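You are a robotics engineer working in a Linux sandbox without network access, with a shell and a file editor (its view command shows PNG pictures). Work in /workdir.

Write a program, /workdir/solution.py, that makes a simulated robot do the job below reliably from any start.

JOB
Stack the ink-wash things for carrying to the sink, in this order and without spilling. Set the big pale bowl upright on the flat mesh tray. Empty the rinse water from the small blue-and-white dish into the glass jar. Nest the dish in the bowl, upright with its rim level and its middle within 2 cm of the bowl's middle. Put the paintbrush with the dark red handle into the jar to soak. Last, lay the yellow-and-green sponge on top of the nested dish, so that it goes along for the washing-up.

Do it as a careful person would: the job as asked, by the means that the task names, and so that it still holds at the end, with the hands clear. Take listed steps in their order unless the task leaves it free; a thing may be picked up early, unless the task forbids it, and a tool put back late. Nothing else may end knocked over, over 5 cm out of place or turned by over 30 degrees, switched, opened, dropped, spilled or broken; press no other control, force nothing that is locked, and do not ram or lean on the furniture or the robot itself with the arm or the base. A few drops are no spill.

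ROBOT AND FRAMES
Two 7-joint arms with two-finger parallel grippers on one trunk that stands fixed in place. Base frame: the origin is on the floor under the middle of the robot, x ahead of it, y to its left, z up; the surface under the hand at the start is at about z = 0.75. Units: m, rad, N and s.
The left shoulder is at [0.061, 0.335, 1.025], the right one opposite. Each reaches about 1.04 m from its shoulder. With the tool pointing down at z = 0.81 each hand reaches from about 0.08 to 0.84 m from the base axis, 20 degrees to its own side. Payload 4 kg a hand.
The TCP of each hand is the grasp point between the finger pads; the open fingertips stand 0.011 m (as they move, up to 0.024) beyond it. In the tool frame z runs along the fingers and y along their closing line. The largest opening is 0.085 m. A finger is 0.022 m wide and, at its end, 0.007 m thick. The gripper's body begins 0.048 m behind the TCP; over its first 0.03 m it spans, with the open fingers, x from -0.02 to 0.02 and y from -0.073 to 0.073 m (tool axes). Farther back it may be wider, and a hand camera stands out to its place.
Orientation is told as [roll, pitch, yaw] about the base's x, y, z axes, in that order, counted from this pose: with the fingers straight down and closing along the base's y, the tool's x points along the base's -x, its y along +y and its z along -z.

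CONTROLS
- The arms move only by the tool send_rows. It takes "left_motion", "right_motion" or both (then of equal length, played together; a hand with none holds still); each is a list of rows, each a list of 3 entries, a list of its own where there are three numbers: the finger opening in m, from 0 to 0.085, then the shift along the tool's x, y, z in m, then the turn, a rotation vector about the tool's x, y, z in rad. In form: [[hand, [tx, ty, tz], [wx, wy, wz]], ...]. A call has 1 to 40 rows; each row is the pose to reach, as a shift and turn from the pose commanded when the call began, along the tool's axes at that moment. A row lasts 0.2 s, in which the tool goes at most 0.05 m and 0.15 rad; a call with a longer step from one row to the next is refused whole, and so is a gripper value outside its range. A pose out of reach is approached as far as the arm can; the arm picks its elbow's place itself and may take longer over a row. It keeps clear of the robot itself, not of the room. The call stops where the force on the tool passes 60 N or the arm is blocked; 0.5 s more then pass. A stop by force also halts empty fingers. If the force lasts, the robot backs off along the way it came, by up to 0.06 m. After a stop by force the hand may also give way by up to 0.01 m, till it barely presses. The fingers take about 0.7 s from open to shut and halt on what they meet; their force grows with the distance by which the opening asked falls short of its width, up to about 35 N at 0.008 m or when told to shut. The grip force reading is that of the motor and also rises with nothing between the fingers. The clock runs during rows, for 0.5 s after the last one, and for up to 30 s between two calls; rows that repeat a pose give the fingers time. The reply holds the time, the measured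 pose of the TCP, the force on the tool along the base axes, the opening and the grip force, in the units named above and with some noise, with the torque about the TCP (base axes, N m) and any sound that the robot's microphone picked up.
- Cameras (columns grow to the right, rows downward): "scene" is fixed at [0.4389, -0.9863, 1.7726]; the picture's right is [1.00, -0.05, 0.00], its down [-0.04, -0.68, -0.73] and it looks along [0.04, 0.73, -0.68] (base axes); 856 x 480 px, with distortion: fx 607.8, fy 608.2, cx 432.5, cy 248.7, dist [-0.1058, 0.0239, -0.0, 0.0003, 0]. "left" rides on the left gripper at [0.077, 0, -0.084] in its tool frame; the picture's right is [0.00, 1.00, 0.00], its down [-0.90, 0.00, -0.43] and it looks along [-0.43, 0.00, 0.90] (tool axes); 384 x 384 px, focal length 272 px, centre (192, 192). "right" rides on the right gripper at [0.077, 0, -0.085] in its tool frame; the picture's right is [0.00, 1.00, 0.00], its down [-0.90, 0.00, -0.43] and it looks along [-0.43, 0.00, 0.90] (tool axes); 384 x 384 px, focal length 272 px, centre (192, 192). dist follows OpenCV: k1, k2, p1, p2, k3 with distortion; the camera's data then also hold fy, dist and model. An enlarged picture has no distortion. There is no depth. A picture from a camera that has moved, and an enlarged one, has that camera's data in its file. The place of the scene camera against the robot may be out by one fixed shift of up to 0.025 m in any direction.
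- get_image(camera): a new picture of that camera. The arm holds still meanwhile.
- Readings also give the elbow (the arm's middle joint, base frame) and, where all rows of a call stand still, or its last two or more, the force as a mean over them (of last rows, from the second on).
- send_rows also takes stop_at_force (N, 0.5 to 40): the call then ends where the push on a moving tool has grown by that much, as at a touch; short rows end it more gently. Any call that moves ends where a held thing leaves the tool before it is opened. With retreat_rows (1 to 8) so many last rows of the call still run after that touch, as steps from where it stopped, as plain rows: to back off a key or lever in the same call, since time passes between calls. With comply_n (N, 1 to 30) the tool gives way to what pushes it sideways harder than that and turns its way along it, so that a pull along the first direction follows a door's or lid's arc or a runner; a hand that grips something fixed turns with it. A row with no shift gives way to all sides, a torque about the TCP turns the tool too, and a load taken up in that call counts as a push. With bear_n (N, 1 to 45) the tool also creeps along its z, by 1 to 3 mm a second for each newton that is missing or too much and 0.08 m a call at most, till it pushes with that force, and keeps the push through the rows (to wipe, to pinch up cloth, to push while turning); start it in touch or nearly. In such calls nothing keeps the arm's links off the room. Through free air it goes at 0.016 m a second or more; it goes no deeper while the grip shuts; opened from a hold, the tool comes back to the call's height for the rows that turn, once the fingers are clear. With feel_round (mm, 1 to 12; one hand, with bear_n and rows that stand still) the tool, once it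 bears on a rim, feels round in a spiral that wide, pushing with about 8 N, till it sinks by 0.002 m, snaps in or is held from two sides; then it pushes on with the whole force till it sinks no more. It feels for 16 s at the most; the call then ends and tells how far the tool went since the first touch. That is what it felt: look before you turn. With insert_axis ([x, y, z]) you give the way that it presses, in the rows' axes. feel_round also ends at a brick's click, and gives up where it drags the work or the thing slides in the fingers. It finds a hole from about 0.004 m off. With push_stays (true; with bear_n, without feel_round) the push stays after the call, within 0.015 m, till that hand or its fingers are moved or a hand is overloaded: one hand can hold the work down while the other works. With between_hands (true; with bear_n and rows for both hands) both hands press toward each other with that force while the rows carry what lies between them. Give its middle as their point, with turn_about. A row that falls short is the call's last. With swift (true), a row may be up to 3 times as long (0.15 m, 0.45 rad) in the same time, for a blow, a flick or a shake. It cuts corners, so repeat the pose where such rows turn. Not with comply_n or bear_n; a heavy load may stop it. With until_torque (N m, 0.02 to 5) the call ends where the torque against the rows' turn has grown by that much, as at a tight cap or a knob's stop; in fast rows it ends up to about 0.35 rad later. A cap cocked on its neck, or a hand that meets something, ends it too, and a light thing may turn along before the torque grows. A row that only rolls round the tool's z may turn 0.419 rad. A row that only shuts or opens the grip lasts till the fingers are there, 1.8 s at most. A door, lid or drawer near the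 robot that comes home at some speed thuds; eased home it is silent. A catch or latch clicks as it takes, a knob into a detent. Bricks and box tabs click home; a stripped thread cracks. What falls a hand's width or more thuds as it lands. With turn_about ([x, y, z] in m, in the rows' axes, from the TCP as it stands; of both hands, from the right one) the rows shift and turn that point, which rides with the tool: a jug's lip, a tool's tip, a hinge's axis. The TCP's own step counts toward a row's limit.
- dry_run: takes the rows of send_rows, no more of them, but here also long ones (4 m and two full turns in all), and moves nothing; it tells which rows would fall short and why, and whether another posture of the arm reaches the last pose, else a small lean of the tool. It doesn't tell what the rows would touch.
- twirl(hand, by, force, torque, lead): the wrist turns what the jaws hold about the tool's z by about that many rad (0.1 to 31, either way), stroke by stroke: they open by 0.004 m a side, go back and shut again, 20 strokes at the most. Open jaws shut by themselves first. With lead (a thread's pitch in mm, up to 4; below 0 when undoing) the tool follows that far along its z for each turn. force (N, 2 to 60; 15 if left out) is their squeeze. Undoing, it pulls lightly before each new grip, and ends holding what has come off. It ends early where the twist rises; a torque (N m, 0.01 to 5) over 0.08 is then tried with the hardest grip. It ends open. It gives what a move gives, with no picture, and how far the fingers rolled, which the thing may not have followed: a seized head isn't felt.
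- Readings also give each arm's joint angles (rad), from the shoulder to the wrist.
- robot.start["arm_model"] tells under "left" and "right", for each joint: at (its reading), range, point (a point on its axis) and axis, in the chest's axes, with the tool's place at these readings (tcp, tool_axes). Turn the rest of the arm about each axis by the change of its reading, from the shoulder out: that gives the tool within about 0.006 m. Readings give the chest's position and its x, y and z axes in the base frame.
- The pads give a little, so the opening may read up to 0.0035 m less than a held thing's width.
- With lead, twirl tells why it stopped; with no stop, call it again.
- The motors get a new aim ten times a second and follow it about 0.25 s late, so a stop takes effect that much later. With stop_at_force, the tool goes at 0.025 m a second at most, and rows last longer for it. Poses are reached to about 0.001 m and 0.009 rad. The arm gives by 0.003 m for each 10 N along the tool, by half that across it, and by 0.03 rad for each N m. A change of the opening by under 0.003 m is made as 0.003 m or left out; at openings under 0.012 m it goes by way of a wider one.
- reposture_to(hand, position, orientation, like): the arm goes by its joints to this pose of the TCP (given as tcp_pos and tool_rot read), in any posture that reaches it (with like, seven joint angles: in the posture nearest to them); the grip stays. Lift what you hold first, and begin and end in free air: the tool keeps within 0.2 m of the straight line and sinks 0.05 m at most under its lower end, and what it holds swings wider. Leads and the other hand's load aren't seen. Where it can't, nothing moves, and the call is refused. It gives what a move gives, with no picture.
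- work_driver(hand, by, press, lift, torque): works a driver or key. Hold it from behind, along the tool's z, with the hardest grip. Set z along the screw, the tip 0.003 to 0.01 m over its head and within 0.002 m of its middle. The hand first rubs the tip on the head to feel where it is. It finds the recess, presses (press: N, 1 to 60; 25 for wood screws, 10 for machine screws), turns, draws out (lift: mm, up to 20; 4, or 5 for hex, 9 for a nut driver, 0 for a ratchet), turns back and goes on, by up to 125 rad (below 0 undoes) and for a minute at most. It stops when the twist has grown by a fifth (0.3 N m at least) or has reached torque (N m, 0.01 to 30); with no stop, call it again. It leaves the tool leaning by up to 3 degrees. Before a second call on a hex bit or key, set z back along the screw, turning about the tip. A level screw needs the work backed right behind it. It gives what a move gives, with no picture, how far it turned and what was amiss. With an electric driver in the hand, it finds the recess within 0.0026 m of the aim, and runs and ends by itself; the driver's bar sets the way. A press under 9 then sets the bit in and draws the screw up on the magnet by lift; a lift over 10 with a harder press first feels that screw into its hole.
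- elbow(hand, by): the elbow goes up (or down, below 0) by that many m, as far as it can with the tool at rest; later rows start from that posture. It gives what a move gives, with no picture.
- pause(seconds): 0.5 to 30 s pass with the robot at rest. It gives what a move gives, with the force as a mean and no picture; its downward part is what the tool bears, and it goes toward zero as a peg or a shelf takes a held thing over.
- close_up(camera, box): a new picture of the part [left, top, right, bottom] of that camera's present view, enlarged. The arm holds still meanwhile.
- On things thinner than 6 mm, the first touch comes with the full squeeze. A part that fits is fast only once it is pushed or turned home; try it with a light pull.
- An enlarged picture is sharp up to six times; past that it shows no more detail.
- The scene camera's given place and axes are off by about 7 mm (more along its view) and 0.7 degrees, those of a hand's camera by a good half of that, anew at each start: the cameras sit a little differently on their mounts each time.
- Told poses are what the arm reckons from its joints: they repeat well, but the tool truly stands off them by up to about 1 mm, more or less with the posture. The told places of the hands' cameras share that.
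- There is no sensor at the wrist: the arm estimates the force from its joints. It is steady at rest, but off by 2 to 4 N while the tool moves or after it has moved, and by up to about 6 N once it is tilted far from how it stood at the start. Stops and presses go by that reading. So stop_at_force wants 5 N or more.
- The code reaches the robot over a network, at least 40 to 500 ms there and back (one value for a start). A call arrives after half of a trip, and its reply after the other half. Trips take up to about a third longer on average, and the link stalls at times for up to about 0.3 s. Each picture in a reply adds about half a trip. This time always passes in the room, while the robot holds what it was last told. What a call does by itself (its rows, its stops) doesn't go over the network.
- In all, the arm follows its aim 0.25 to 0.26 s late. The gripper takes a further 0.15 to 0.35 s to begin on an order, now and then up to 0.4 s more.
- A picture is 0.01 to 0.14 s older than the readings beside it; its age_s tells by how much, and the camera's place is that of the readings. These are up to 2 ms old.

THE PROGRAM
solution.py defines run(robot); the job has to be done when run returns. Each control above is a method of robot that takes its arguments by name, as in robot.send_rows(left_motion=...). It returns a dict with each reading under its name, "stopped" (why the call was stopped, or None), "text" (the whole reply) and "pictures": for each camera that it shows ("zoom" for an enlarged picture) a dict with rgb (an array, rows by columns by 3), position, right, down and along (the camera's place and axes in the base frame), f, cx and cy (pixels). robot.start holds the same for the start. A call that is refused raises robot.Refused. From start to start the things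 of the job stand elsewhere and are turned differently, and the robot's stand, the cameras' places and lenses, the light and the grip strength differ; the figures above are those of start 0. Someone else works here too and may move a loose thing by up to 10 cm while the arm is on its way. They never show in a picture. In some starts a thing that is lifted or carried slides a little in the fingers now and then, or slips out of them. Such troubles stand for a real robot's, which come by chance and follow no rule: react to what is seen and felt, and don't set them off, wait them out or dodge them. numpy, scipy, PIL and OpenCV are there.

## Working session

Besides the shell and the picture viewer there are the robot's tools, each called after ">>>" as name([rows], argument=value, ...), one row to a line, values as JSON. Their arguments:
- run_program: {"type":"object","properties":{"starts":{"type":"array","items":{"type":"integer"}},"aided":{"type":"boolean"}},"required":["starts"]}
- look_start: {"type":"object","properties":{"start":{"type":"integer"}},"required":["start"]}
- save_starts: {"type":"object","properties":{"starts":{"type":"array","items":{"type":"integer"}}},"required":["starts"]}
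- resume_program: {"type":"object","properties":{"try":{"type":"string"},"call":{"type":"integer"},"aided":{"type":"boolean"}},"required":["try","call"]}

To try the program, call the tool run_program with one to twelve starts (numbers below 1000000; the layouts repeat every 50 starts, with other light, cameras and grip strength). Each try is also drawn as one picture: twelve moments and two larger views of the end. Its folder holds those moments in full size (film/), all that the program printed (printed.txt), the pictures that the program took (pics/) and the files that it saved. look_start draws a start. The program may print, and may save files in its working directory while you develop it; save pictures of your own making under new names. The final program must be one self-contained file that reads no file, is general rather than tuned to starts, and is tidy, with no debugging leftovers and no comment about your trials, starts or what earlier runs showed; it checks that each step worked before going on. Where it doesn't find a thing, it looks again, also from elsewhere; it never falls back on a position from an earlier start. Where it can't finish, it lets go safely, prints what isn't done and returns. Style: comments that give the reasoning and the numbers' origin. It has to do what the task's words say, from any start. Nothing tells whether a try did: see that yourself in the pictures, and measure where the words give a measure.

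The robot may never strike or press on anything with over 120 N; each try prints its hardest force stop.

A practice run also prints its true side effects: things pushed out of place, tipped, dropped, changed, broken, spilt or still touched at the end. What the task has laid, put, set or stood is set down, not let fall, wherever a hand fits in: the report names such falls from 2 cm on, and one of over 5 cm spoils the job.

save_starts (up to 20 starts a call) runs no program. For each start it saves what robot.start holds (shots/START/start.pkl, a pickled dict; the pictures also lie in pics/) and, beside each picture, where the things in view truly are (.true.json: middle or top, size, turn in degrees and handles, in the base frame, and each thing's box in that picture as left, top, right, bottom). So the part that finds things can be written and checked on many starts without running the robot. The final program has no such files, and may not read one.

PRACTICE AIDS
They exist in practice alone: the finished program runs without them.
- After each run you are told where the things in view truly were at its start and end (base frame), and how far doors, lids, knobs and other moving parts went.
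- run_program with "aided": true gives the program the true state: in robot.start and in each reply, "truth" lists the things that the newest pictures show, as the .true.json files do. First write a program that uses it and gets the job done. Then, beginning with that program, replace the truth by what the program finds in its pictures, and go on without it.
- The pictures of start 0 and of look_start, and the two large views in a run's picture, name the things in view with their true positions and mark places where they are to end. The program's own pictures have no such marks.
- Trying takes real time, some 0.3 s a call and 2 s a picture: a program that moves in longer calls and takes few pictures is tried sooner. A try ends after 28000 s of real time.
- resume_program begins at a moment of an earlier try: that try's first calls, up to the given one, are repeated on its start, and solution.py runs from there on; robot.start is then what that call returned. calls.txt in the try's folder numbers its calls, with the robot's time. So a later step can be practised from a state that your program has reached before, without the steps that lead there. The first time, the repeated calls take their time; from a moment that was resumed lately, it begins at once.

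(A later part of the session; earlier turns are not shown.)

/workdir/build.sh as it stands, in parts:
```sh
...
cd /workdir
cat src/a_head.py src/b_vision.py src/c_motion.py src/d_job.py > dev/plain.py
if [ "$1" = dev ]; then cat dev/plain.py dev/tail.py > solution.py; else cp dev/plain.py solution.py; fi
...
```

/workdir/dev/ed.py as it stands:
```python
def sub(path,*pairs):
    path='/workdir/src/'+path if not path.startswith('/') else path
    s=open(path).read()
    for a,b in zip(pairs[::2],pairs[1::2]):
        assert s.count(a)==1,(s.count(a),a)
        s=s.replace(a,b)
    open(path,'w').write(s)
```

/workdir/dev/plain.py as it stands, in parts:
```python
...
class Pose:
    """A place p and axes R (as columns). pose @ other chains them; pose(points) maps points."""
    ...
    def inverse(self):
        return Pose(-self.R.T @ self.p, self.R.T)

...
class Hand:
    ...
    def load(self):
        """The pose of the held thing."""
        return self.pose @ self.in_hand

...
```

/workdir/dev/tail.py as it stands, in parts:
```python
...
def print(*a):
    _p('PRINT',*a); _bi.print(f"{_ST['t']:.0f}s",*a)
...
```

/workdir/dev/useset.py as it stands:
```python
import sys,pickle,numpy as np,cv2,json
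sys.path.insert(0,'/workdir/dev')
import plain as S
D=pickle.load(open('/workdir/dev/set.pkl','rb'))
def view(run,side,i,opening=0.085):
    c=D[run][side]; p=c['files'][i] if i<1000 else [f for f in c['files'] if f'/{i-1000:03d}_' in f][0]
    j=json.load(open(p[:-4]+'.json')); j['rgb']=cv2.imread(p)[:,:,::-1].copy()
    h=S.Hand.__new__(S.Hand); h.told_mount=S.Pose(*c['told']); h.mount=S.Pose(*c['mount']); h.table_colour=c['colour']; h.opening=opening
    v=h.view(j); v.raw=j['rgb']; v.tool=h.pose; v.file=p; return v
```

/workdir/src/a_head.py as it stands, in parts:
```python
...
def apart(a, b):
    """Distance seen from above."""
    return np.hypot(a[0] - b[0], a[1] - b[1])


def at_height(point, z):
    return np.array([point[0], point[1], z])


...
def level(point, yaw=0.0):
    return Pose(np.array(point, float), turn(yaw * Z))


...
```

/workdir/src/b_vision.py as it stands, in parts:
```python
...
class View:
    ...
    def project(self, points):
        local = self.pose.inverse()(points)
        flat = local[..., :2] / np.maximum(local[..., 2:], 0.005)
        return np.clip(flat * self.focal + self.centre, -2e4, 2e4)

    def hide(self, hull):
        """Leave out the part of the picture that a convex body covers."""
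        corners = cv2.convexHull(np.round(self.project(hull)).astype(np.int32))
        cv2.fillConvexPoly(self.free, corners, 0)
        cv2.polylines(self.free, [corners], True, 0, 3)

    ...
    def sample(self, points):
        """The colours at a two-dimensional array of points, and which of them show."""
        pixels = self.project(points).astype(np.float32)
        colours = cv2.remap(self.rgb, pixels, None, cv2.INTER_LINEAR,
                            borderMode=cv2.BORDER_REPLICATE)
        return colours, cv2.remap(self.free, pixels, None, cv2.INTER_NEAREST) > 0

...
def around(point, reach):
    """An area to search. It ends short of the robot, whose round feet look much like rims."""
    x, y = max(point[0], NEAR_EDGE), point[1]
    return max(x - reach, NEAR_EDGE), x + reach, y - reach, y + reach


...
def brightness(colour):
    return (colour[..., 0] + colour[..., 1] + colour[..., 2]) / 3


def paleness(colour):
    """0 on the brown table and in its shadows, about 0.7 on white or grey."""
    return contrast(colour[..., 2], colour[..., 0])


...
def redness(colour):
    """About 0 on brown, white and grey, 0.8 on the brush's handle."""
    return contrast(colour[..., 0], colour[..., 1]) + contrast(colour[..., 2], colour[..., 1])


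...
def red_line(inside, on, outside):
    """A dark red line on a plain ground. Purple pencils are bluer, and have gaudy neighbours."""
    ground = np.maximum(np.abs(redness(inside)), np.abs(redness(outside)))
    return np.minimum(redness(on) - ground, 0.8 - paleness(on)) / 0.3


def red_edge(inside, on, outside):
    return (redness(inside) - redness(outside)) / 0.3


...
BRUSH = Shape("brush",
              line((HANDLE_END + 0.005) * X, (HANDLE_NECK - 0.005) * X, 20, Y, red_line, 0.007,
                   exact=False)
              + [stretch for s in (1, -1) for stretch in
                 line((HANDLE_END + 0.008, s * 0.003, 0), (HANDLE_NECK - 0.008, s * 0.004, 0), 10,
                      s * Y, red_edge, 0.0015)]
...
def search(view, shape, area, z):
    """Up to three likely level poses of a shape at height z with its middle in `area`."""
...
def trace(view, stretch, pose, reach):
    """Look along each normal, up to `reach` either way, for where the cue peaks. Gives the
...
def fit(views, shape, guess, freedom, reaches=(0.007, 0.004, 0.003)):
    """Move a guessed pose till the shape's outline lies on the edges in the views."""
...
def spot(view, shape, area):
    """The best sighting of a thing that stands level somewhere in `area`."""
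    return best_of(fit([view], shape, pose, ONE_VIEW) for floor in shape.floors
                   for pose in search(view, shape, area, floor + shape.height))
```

```bash
cd /workdir && cat > dev/t_bcol.py <<'E'
from useset import *
np.set_printoptions(precision=2,suppress=True,linewidth=220)
rows={'far':[],'close':[]}; keep=[]
def cols(v,pose,x0,x1,y):
    pts=np.array([[[x,y,0] for x in np.linspace(x0,x1,15)]]); c,seen=v.sample(pose(pts))
    if seen.mean()<.6: return np.full(3,np.nan)
    c=c[0][seen[0]]; return np.array([np.median(S.brightness(c)),np.median(S.redness(c)),np.median(S.paleness(c))])
def desc(v,pose):
    return np.r_[cols(v,pose,-.085,.035,0),cols(v,pose,-.085,.035,.008),cols(v,pose,-.085,.035,-.008),cols(v,pose,.046,.064,0),cols(v,pose,.074,.09,0)]
for run,rec in D.items():
    p,yaw=rec['truth']['brush']; true=S.level(p,np.radians(yaw))
    for i,f in enumerate(rec['right']['files']):
        if i==0: continue
        j=json.load(open(f[:-4]+'.json')); cp=np.array(j['position'])
        kind='far' if i<3 else 'close' if 0.94<cp[2]<1.06 and S.apart(cp,p)<.14 else None
        if not kind: continue
        v=view(run,'right',i)
        r=S.fit([v],S.BRUSH,true,S.ONE_VIEW)
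        if r.shown>.5 and r.match>.5 and S.apart(r.pose.p,p)<.012:
            rows[kind].append(desc(v,r.pose)); keep.append((run,i,kind,r.pose.p,r.pose.R,r.match,r.shown))
pickle.dump(keep,open('/workdir/dev/brush_views.pkl','wb'))
print('handle(b,red,pale) | side | side | ferrule | bristles')
for k,a in rows.items():
    a=np.array(a); print(k,len(a))
    for q in (0,5,50,95,100): print('  ',q,np.nanpercentile(a,q,axis=0))
    print('   match',np.percentile([x[5] for x in keep if x[2]==k],[0,5,25,50]))
for i in (1142,1145,1147,1157,1159,1169,1171,1184,1197):
    v=view('039_start41','right',i)
    for pose in S.search(v,S.BRUSH,S.around([.95,.03],.1),.754)[:2]:
        r=S.fit([v],S.BRUSH,pose,S.ONE_VIEW); print(i,round(r.match,2),desc(v,r.pose))
E
timeout 570 python dev/t_bcol.py
```

```text
handle(b,red,pale) | side | side | ferrule | bristles
far 84
   0 [ 0.58  0.15 -0.11  0.71 -0.03 -0.05  0.65 -0.02 -0.05  0.85 -0.04  0.2   1.33 -0.21 -0.08]
   5 [ 0.68  0.17 -0.03  0.8  -0.02 -0.03  0.86 -0.01 -0.04  1.   -0.02  0.22  1.35 -0.18 -0.01]
   50 [ 0.83  0.27  0.15  1.05  0.01  0.04  1.08  0.    0.04  1.86  0.01  0.39  1.66 -0.13  0.08]
   95 [ 1.06  0.4   0.23  1.24  0.04  0.18  1.31  0.04  0.18  2.43  0.05  0.5   1.88 -0.1   0.31]
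   100 [ 1.15  0.43  0.26  1.4   0.05  0.27  1.36  0.05  0.23  2.49  0.06  0.54  1.98 -0.04  0.35]
   match [0.54 0.61 0.72 0.88]
close 183
   0 [ 0.48  0.16 -0.1   0.64 -0.03 -0.03  0.7  -0.02 -0.03  0.72 -0.06  0.09  0.71 -0.25 -0.15]
   5 [ 0.63  0.17  0.05  0.76 -0.01 -0.02  0.8  -0.01 -0.01  0.98 -0.04  0.23  1.11 -0.21 -0.12]
   50 [ 0.93  0.23  0.21  0.97  0.01  0.05  0.96  0.01  0.04  1.77  0.    0.36  1.52 -0.15 -0.01]
   95 [ 1.18  0.38  0.27  1.2   0.04  0.13  1.17  0.04  0.13  2.35  0.05  0.5   1.83 -0.11  0.17]
   100 [1.4  0.56 0.32 1.28 0.05 0.19 1.27 0.05 0.33 2.51 0.07 0.56 1.95 0.05 0.46]
   match [0.71 0.87 0.96 0.98]
1142 0.75 [0.69 1.14 0.61 0.59 0.46 1.11 1.17 0.92 0.07 1.08 0.02 0.03 1.03 0.01 0.28]
1142 0.74 [0.68 1.18 0.6  1.17 0.92 0.06 0.58 0.46 1.07 0.76 0.   0.01  nan  nan  nan]
1145 0.9 [ 0.64  0.87 -0.68  0.71  0.98 -0.01  0.86 -0.06 -0.71  1.07  0.01 -0.01  1.38  0.    0.33]
1145 0.8 [ 0.66  0.87 -0.66  0.86 -0.05 -0.73  0.71  0.99 -0.    0.75  0.01  0.    0.84  0.01 -0.01]
1147 0.92 [ 0.8   0.88 -0.69  0.9   0.97  0.03  1.    0.04 -0.54  1.27 -0.01 -0.01  1.93 -0.    0.34]
1147 0.89 [ 0.8   0.89 -0.69  1.01  0.01 -0.61  0.93  0.98  0.03  0.92  0.02  0.05   nan   nan   nan]
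1157 0.67 [ 0.61  1.23  0.65  0.52  0.28  1.23  1.17  0.95  0.05  0.98 -0.01 -0.01  0.86  0.    0.29]
1157 0.52 [ 0.62  1.23  0.65  1.18  0.96  0.05  0.5   0.29  1.23  0.7  -0.01 -0.06  0.79 -0.02 -0.07]
1159 0.92 [ 0.72  0.9  -0.71  0.81  0.95  0.03  0.89 -0.02 -0.63  1.17  0.    0.02  1.79 -0.    0.35]
1159 0.79 [ 0.71  0.89 -0.7   0.9  -0.06 -0.68  0.84  0.99  0.02  0.82  0.02  0.05  0.87  0.02  0.03]
1169 0.72 [0.76 1.03 0.64 0.54 0.24 1.23 1.08 0.86 0.07 1.01 0.01 0.03 1.03 0.01 0.3 ]
1169 0.65 [ 0.75  1.04  0.64  1.08  0.88  0.07  0.54  0.24  1.22  0.7  -0.01 -0.04  0.79 -0.01 -0.05]
1171 0.89 [ 0.76  0.88 -0.66  0.91  0.88  0.04  0.94  0.02 -0.57  1.22  0.01  0.06  1.88 -0.    0.35]
1171 0.77 [ 1.2   0.93  0.05  0.78  0.79 -0.51  0.64  0.99  0.62  0.9   0.55  0.12  0.89  0.01  0.02]
1184 0.75 [ 0.8   0.98  0.63  0.58  0.27  1.13  1.2   0.84  0.07  1.18 -0.    0.04  1.29 -0.    0.32]
1184 0.66 [ 0.81  0.99  0.62  1.18  0.87  0.08  0.57  0.26  1.13  0.78 -0.   -0.03  0.86 -0.   -0.04]
1197 0.77 [ 0.7   1.    0.61  0.45  0.26  1.2   1.08  0.85  0.04  1.1   0.   -0.02  1.03 -0.    0.31]
1197 0.79 [ 0.67  0.89 -0.67  0.89 -0.05 -0.71  0.7   0.98 -0.02  0.76  0.01  0.01  0.86  0.01 -0.01]
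```

```bash
cd /workdir/dev && cat > p8.py <<'E'
from ed import sub
sub('b_vision.py',
'''    """About 0 on brown, white and grey, 0.8 on the brush's handle."""''',
'''    """About 0 on brown, white and grey, 0.2 to 0.5 on the brush's handle, 1 on a red pencil."""''',
'''    """A dark red line on a plain ground. Purple pencils are bluer, and have gaudy neighbours."""
    ground = np.maximum(np.abs(redness(inside)), np.abs(redness(outside)))
    return np.minimum(redness(on) - ground, 0.8 - paleness(on)) / 0.3
''','''    """A dull red line on a plain ground. A pencil is yellower or bluer, and being redder doesn't
    make up for its gaudy neighbours."""
    ground = np.maximum(np.abs(redness(inside)), np.abs(redness(outside)))
    dull = 0.55 - np.abs(paleness(on) - 0.1)
    return np.minimum(np.minimum(redness(on), 0.4) - ground, dull) / 0.2
''',
'''    return (redness(inside) - redness(outside)) / 0.3
''','''    return (np.minimum(redness(inside), 0.6) - np.abs(redness(outside))) / 0.22
''')
E
cp plain.py plain_old.py; python p8.py; cd /workdir; ./build.sh; cat > dev/t_brush.py <<'E'
from useset import *
import plain_old as O
np.set_printoptions(precision=2,suppress=True,linewidth=220)
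keep=pickle.load(open('/workdir/dev/brush_views.pkl','rb'))
res={}
for run,i,kind,p,R,m,sh in keep:
    v=view(run,'right',i); tp,yaw=D[run]['truth']['brush']; true=S.level(tp,np.radians(yaw))
    r=S.fit([v],S.BRUSH,true,S.ONE_VIEW); o=O.fit([v],O.BRUSH,O.Pose(true.p,true.R),O.ONE_VIEW)
    flip=S.fit([v],S.BRUSH,true@S.level(-.053*S.X,np.pi),S.ONE_VIEW)
    res.setdefault(kind,[]).append([o.match,r.match,r.worth-flip.worth,*(1e3*true.inverse()(o.pose.p))[:2],*(1e3*true.inverse()(r.pose.p))[:2]])
for k,a in res.items():
    a=np.array(a); print(k,'old match, new match, lead over reversed, old err xy, new err xy')
    for q in (0,5,50,95,100): print('  ',q,np.percentile(a,q,axis=0))
for i in (1142,1145,1147,1157,1159,1169,1171,1184,1186,1197,1199,1203):
    v=view('039_start41','right',i)
    f=S.spot(v,S.BRUSH,S.around([.95,.03],.1))
    forced=max(S.fit([v],S.BRUSH,S.Pose(q.p,q.R),S.ONE_VIEW).match for q in O.search(v,O.BRUSH,O.around([.95,.03],.1),.754))
    print(i,round(f.match,2),round(f.worth,2),round(forced,2),end=' | ')
E
timeout 570 python dev/t_brush.py
```

```text
1392 solution.py
far old match, new match, lead over reversed, old err xy, new err xy
   0 [ 0.54  0.71 -0.09 -6.1  -5.3  -6.82 -5.61]
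   5 [ 0.61  0.78  0.03 -4.64 -2.45 -4.98 -2.61]
   50 [ 0.88  0.97  0.16 -1.1   0.08 -1.24  0.01]
   95 [0.98 1.   0.19 2.82 3.53 2.95 3.85]
   100 [1.   1.   0.2  4.53 5.12 4.52 5.14]
close old match, new match, lead over reversed, old err xy, new err xy
   0 [  0.71   0.73   0.    -4.67 -10.59  -4.83 -11.97]
   5 [ 0.87  0.91  0.06 -3.57 -1.99 -3.74 -2.16]
   50 [ 0.98  0.99  0.15 -1.4   0.11 -1.48  0.11]
   95 [1.   1.   0.19 1.6  1.85 1.68 1.88]
   100 [1.   1.   0.87 8.07 4.3  7.94 4.46]
1142 0.47 0.43 0.4 | 1145 0.7 0.47 0.51 | 1147 0.64 0.64 0.76 | 1157 0.75 0.45 0.51 | 1159 0.69 0.69 0.69 | 1169 0.56 0.41 0.42 | 1171 0.64 0.64 0.64 | 1184 0.38 0.38 0.48 | 1186 0.4 0.4 0.46 | 1197 0.5 0.39 0.48 | 1199 0.94 0.53 0.55 | 1203 0.41 0.41 0.41 | 
```

```bash
cd /workdir && cat > dev/t_survey.py <<'E'
"""true and best false worth of each thing in the survey views"""
from useset import *
SH=dict(jar=S.JAR,dish=S.DISH,brush=S.BRUSH,sponge=S.SPONGE,bowl=S.BOWL,tray=S.TRAY)
names=sys.argv[2:] or list(SH); part=int(sys.argv[1])
for run,rec in list(D.items())[part::2]:
    line=run[:3]+'/'+run.split('start')[1].ljust(3)
    for n in names:
        shape=SH[n]; p=rec['truth'][n][0]; true=false=0; fp=None
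        for side,i in {'bowl':[('left',1),('left',2)],'tray':[('left',1),('left',2)],'dish':[('right',1),('right',2),('left',1)]}.get(n,[('right',1),('right',2)]):
            v=view(run,side,i)
            other={'dish':'jar','tray':'bowl'}.get(n)
            if other: v.hide(S.level(S.at_height(rec['truth'][other][0],.75+SH[other].height))(SH[other].hull))
            for floor in shape.floors:
                for pose in S.search(v,shape,S.around(v.pose.p,.3),floor+shape.height):
                    r=S.fit([v],shape,pose,S.ONE_VIEW)
                    if S.apart(r.pose.p,p)<(.13 if n=='brush' else .04): true=max(true,r.worth)
                    elif r.worth>false: false,fp=r.worth,r.pose.p
        line+=f" {n} {true:.2f} {false:.2f}"+(f"@{fp[0]:.2f},{fp[1]:.2f}" if false>.5 else '')
    print(line,flush=True)
E
(OMP_NUM_THREADS=1 python dev/t_survey.py 0 > /tmp/s0.txt 2>&1 &  OMP_NUM_THREADS=1 python dev/t_survey.py 1 > /tmp/s1.txt 2>&1; wait); sort /tmp/s0.txt /tmp/s1.txt
```

```text
025/0   jar 1.00 0.26 dish 1.00 0.44 brush 1.00 0.00 sponge 1.00 0.31 bowl 0.99 0.39 tray 0.97 0.46
025/1   jar 0.99 0.24 dish 1.00 0.48 brush 0.98 0.49 sponge 1.00 0.49 bowl 0.87 0.25 tray 0.97 0.00
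025/16  jar 0.83 0.42 dish 1.00 0.47 brush 0.90 0.52@0.22,-0.03 sponge 0.89 0.00 bowl 1.00 0.33 tray 0.94 0.45
025/17  jar 0.97 0.53@0.31,-0.17 dish 0.98 0.48 brush 0.99 0.00 sponge 1.00 0.25 bowl 1.00 0.30 tray 0.87 0.00
025/18  jar 0.97 0.03 dish 0.90 0.48 brush 0.93 0.00 sponge 0.99 0.00 bowl 1.00 0.27 tray 1.00 0.47
025/19  jar 0.95 0.00 dish 0.97 0.45 brush 0.81 0.00 sponge 1.00 0.00 bowl 1.00 0.23 tray 0.81 0.30
025/4   jar 0.91 0.49 dish 0.86 0.49 brush 1.00 0.00 sponge 1.00 0.00 bowl 0.90 0.31 tray 0.93 0.50
025/6   jar 0.97 0.54@0.31,-0.17 dish 1.00 0.48 brush 0.97 0.47 sponge 0.92 0.41 bowl 0.86 0.26 tray 0.96 0.55@0.55,0.23
025/7   jar 0.62 0.50 dish 0.94 0.45 brush 0.88 0.48 sponge 0.94 0.00 bowl 1.00 0.40 tray 0.90 0.00
026/50  jar 1.00 0.52@0.31,-0.17 dish 1.00 0.49 brush 0.99 0.00 sponge 0.99 0.28 bowl 1.00 0.35 tray 0.82 0.30
026/52  jar 0.67 0.27 dish 0.97 0.48 brush 0.79 0.44 sponge 1.00 0.53@0.51,-0.31 bowl 0.82 0.29 tray 0.98 0.34
026/53  jar 0.95 0.52@0.31,-0.17 dish 1.00 0.50 brush 0.99 0.00 sponge 0.94 0.00 bowl 0.85 0.43 tray 0.95 0.39
026/54  jar 0.82 0.37 dish 0.87 0.47 brush 0.93 0.00 sponge 1.00 0.00 bowl 0.83 0.27 tray 0.94 0.50
026/55  jar 1.00 0.23 dish 1.00 0.49 brush 0.98 0.00 sponge 1.00 0.35 bowl 0.93 0.27 tray 0.87 0.00
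026/57  jar 0.70 0.52@0.31,-0.17 dish 0.95 0.46 brush 0.85 0.48 sponge 0.98 0.29 bowl 1.00 0.40 tray 0.94 0.33
026/58  jar 0.82 0.51@0.31,-0.17 dish 1.00 0.47 brush 0.89 0.00 sponge 0.94 0.40 bowl 0.99 0.40 tray 0.93 0.34
026/59  jar 0.90 0.22 dish 1.00 0.50 brush 0.77 0.47 sponge 0.78 0.44 bowl 0.82 0.28 tray 0.98 0.53@0.41,0.20
026/60  jar 1.00 0.23 dish 0.99 0.50@0.53,-0.12 brush 0.88 0.47 sponge 1.00 0.00 bowl 0.91 0.28 tray 1.00 0.54@0.34,0.40
026/62  jar 0.96 0.00 dish 1.00 0.44 brush 0.83 0.43 sponge 1.00 0.48 bowl 1.00 0.30 tray 1.00 0.46
026/64  jar 0.99 0.16 dish 1.00 0.50@0.62,-0.07 brush 0.73 0.42 sponge 0.78 0.00 bowl 0.66 0.43 tray 0.90 0.50@0.28,0.32
026/66  jar 0.81 0.41 dish 1.00 0.44 brush 0.86 0.45 sponge 0.91 0.00 bowl 0.99 0.26 tray 0.96 0.44
027/102 jar 0.73 0.36 dish 0.96 0.51@0.52,-0.07 brush 0.84 0.53@0.21,-0.05 sponge 0.99 0.31 bowl 0.86 0.25 tray 0.98 0.35
027/104 jar 0.85 0.43 dish 0.88 0.51@0.55,0.26 brush 0.99 0.00 sponge 1.00 0.00 bowl 0.80 0.32 tray 0.94 0.51@0.26,0.26
027/107 jar 0.72 0.52@0.31,-0.17 dish 0.99 0.46 brush 0.87 0.48 sponge 1.00 0.34 bowl 0.98 0.40 tray 1.00 0.00
027/109 jar 0.81 0.13 dish 0.99 0.47 brush 0.64 0.52@0.51,0.05 sponge 0.77 0.44 bowl 0.81 0.29 tray 0.99 0.49
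027/114 jar 0.96 0.00 dish 1.00 0.48 brush 0.67 0.35 sponge 0.78 0.00 bowl 0.74 0.36 tray 0.88 0.38
027/116 jar 0.95 0.45 dish 0.99 0.48 brush 0.96 0.52@0.23,-0.03 sponge 0.84 0.00 bowl 1.00 0.29 tray 0.99 0.00
029/157 jar 0.73 0.52@0.31,-0.17 dish 0.98 0.46 brush 0.87 0.50 sponge 0.99 0.31 bowl 1.00 0.39 tray 0.95 0.00
029/20  jar 0.98 0.00 dish 0.89 0.46 brush 0.97 0.00 sponge 1.00 0.28 bowl 1.00 0.28 tray 0.85 0.43
029/21  jar 0.97 0.29 dish 0.86 0.48 brush 0.98 0.52@0.32,0.00 sponge 1.00 0.44 bowl 1.00 0.28 tray 1.00 0.39
029/22  jar 0.92 0.52@0.31,-0.17 dish 0.93 0.46 brush 0.75 0.52@0.33,-0.01 sponge 0.99 0.48 bowl 1.00 0.45 tray 0.99 0.43
029/23  jar 0.78 0.04 dish 1.00 0.47 brush 0.78 0.00 sponge 0.81 0.29 bowl 0.79 0.33 tray 0.94 0.51@0.36,0.32
029/24  jar 0.97 0.23 dish 1.00 0.52@0.58,-0.07 brush 0.92 0.52@0.21,-0.03 sponge 0.99 0.00 bowl 0.83 0.26 tray 0.93 0.41
029/25  jar 0.63 0.20 dish 0.89 0.47 brush 0.96 0.00 sponge 1.00 0.34 bowl 0.95 0.32 tray 0.94 0.00
029/26  jar 0.86 0.00 dish 0.98 0.46 brush 0.92 0.00 sponge 1.00 0.40 bowl 1.00 0.25 tray 1.00 0.00
029/27  jar 1.00 0.42 dish 1.00 0.52@0.58,0.25 brush 0.95 0.45 sponge 0.98 0.31 bowl 0.87 0.27 tray 0.99 0.44
029/28  jar 0.90 0.52@0.32,-0.17 dish 0.86 0.46 brush 0.96 0.00 sponge 1.00 0.34 bowl 0.82 0.45 tray 0.99 0.00
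029/29  jar 0.96 0.49 dish 0.99 0.46 brush 0.78 0.50 sponge 0.98 0.49 bowl 1.00 0.33 tray 0.90 0.00
030/30  jar 0.95 0.33 dish 1.00 0.50@0.58,0.29 brush 0.97 0.00 sponge 1.00 0.41 bowl 1.00 0.26 tray 0.97 0.00
030/31  jar 0.98 0.23 dish 0.94 0.47 brush 0.99 0.00 sponge 0.99 0.00 bowl 0.99 0.27 tray 1.00 0.45
030/32  jar 0.88 0.03 dish 1.00 0.50@0.35,0.20 brush 0.91 0.00 sponge 0.83 0.44 bowl 0.85 0.33 tray 0.99 0.47
030/33  jar 0.75 0.30 dish 0.95 0.45 brush 0.82 0.52@0.66,-0.05 sponge 1.00 0.00 bowl 1.00 0.26 tray 0.93 0.54@0.37,0.23
030/34  jar 0.99 0.32 dish 1.00 0.50@0.63,-0.12 brush 0.95 0.49 sponge 0.99 0.00 bowl 1.00 0.28 tray 0.94 0.00
030/35  jar 0.97 0.00 dish 1.00 0.52@0.62,-0.07 brush 0.96 0.00 sponge 1.00 0.00 bowl 1.00 0.33 tray 0.90 0.50
030/36  jar 0.58 0.16 dish 0.99 0.48 brush 0.90 0.00 sponge 0.99 0.38 bowl 1.00 0.24 tray 0.98 0.34
030/37  jar 1.00 0.39 dish 0.76 0.47 brush 0.99 0.00 sponge 1.00 0.34 bowl 0.84 0.25 tray 0.99 0.46
030/38  jar 0.97 0.51@0.36,-0.11 dish 1.00 0.45 brush 0.82 0.44 sponge 0.97 0.00 bowl 0.72 0.34 tray 0.80 0.51@0.30,0.23
030/39  jar 0.95 0.19 dish 0.99 0.51@0.56,0.04 brush 0.82 0.52@0.79,-0.01 sponge 0.97 0.39 bowl 1.00 0.29 tray 0.98 0.40
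039/40  jar 0.91 0.17 dish 0.85 0.44 brush 0.71 0.47 sponge 0.93 0.00 bowl 1.00 0.26 tray 0.87 0.00
039/41  jar 0.70 0.42 dish 1.00 0.45 brush 0.70 0.44 sponge 1.00 0.00 bowl 0.83 0.41 tray 0.97 0.00
039/42  jar 0.94 0.24 dish 1.00 0.49 brush 0.77 0.00 sponge 1.00 0.00 bowl 1.00 0.28 tray 0.99 0.46
039/43  jar 0.98 0.28 dish 1.00 0.48 brush 0.93 0.50@0.66,-0.42 sponge 0.79 0.36 bowl 1.00 0.29 tray 0.79 0.49
039/44  jar 0.73 0.10 dish 0.98 0.48 brush 0.80 0.00 sponge 1.00 0.37 bowl 0.98 0.29 tray 0.87 0.00
039/45  jar 0.99 0.17 dish 1.00 0.52@0.58,-0.07 brush 0.91 0.00 sponge 1.00 0.35 bowl 0.82 0.25 tray 1.00 0.00
039/46  jar 0.77 0.35 dish 0.95 0.49 brush 0.82 0.00 sponge 0.98 0.00 bowl 0.76 0.33 tray 1.00 0.55@0.35,0.27
039/47  jar 0.73 0.00 dish 0.84 0.46 brush 0.89 0.00 sponge 1.00 0.46 bowl 0.66 0.40 tray 0.93 0.00
039/48  jar 0.63 0.07 dish 1.00 0.49 brush 0.88 0.00 sponge 0.84 0.30 bowl 0.84 0.29 tray 0.87 0.38
039/49  jar 0.93 0.22 dish 0.97 0.48 brush 0.96 0.00 sponge 1.00 0.40 bowl 1.00 0.34 tray 1.00 0.48
```

```bash
cd /workdir && cat > dev/t_b2.py <<'E'
from useset import *
import plain_old as O
np.set_printoptions(precision=2,suppress=True,linewidth=220)
ims=[]
for i in (1145,1147,1159,1171,1199,1157):
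    v=view('039_start41','right',i)
    f=S.spot(v,S.BRUSH,S.around([.95,.03],.1))
    print(i,round(f.match,2),round(f.shown,2),f.pose.p,[f"{st.cue.__name__}:{np.clip(s[seen],-1,1).mean():.2f}/{o[seen].mean()*1e3:.1f}" for st in S.BRUSH.outline for o,s,seen in [S.trace(v,st,f.pose,.004)] if seen.any()])
    im=cv2.resize(v.raw[:,:,::-1],None,fx=2,fy=2).copy()
    for st in S.BRUSH.outline:
        for q in v.project(f.pose(st.points)): cv2.circle(im,tuple(int(x) for x in (q+.5)*2),2,(0,255,0),-1)
    ims.append(cv2.resize(im[:560],None,fx=.6,fy=.6,interpolation=cv2.INTER_AREA))
cv2.imwrite('/workdir/dev/m1.png',np.vstack([np.hstack(ims[:3]),np.hstack(ims[3:])]))
E
python dev/t_b2.py
```

```text
1145 0.7 0.47 [ 0.9  -0.05  0.75] ['red_line:0.28/-0.3', 'red_edge:0.36/-2.4', 'red_edge:0.38/-0.3', 'red_edge:1.00/-0.0', 'any_line:1.00/-0.1']
1147 0.64 1.0 [0.93 0.05 0.75] ['red_line:0.40/-1.7', 'red_edge:0.80/-0.6', 'red_edge:0.82/0.0', 'red_edge:0.05/0.1', 'red_edge:-1.00/-2.9', 'any_line:0.97/-0.7']
1159 0.69 1.0 [0.92 0.02 0.76] ['red_line:0.12/-1.2', 'red_edge:0.88/-0.2', 'red_edge:1.00/-0.2', 'red_edge:1.00/0.1', 'red_edge:1.00/0.1', 'any_line:0.73/-0.1']
1171 0.64 1.0 [0.93 0.02 0.75] ['red_line:0.12/-1.0', 'red_edge:0.84/-0.2', 'red_edge:1.00/-0.1', 'red_edge:1.00/-0.1', 'red_edge:1.00/-0.1', 'any_line:0.62/-0.2']
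1199 0.94 0.28 [ 0.9  -0.05  0.75] ['red_edge:0.54/0.4', 'red_edge:1.00/-0.1', 'any_line:1.00/-0.1']
1157 0.75 0.34 [ 0.9  -0.07  0.75] ['red_line:0.17/1.0', 'red_edge:0.04/-4.1', 'red_edge:0.04/0.8', 'red_edge:0.79/-0.0', 'any_line:1.00/1.1']
```

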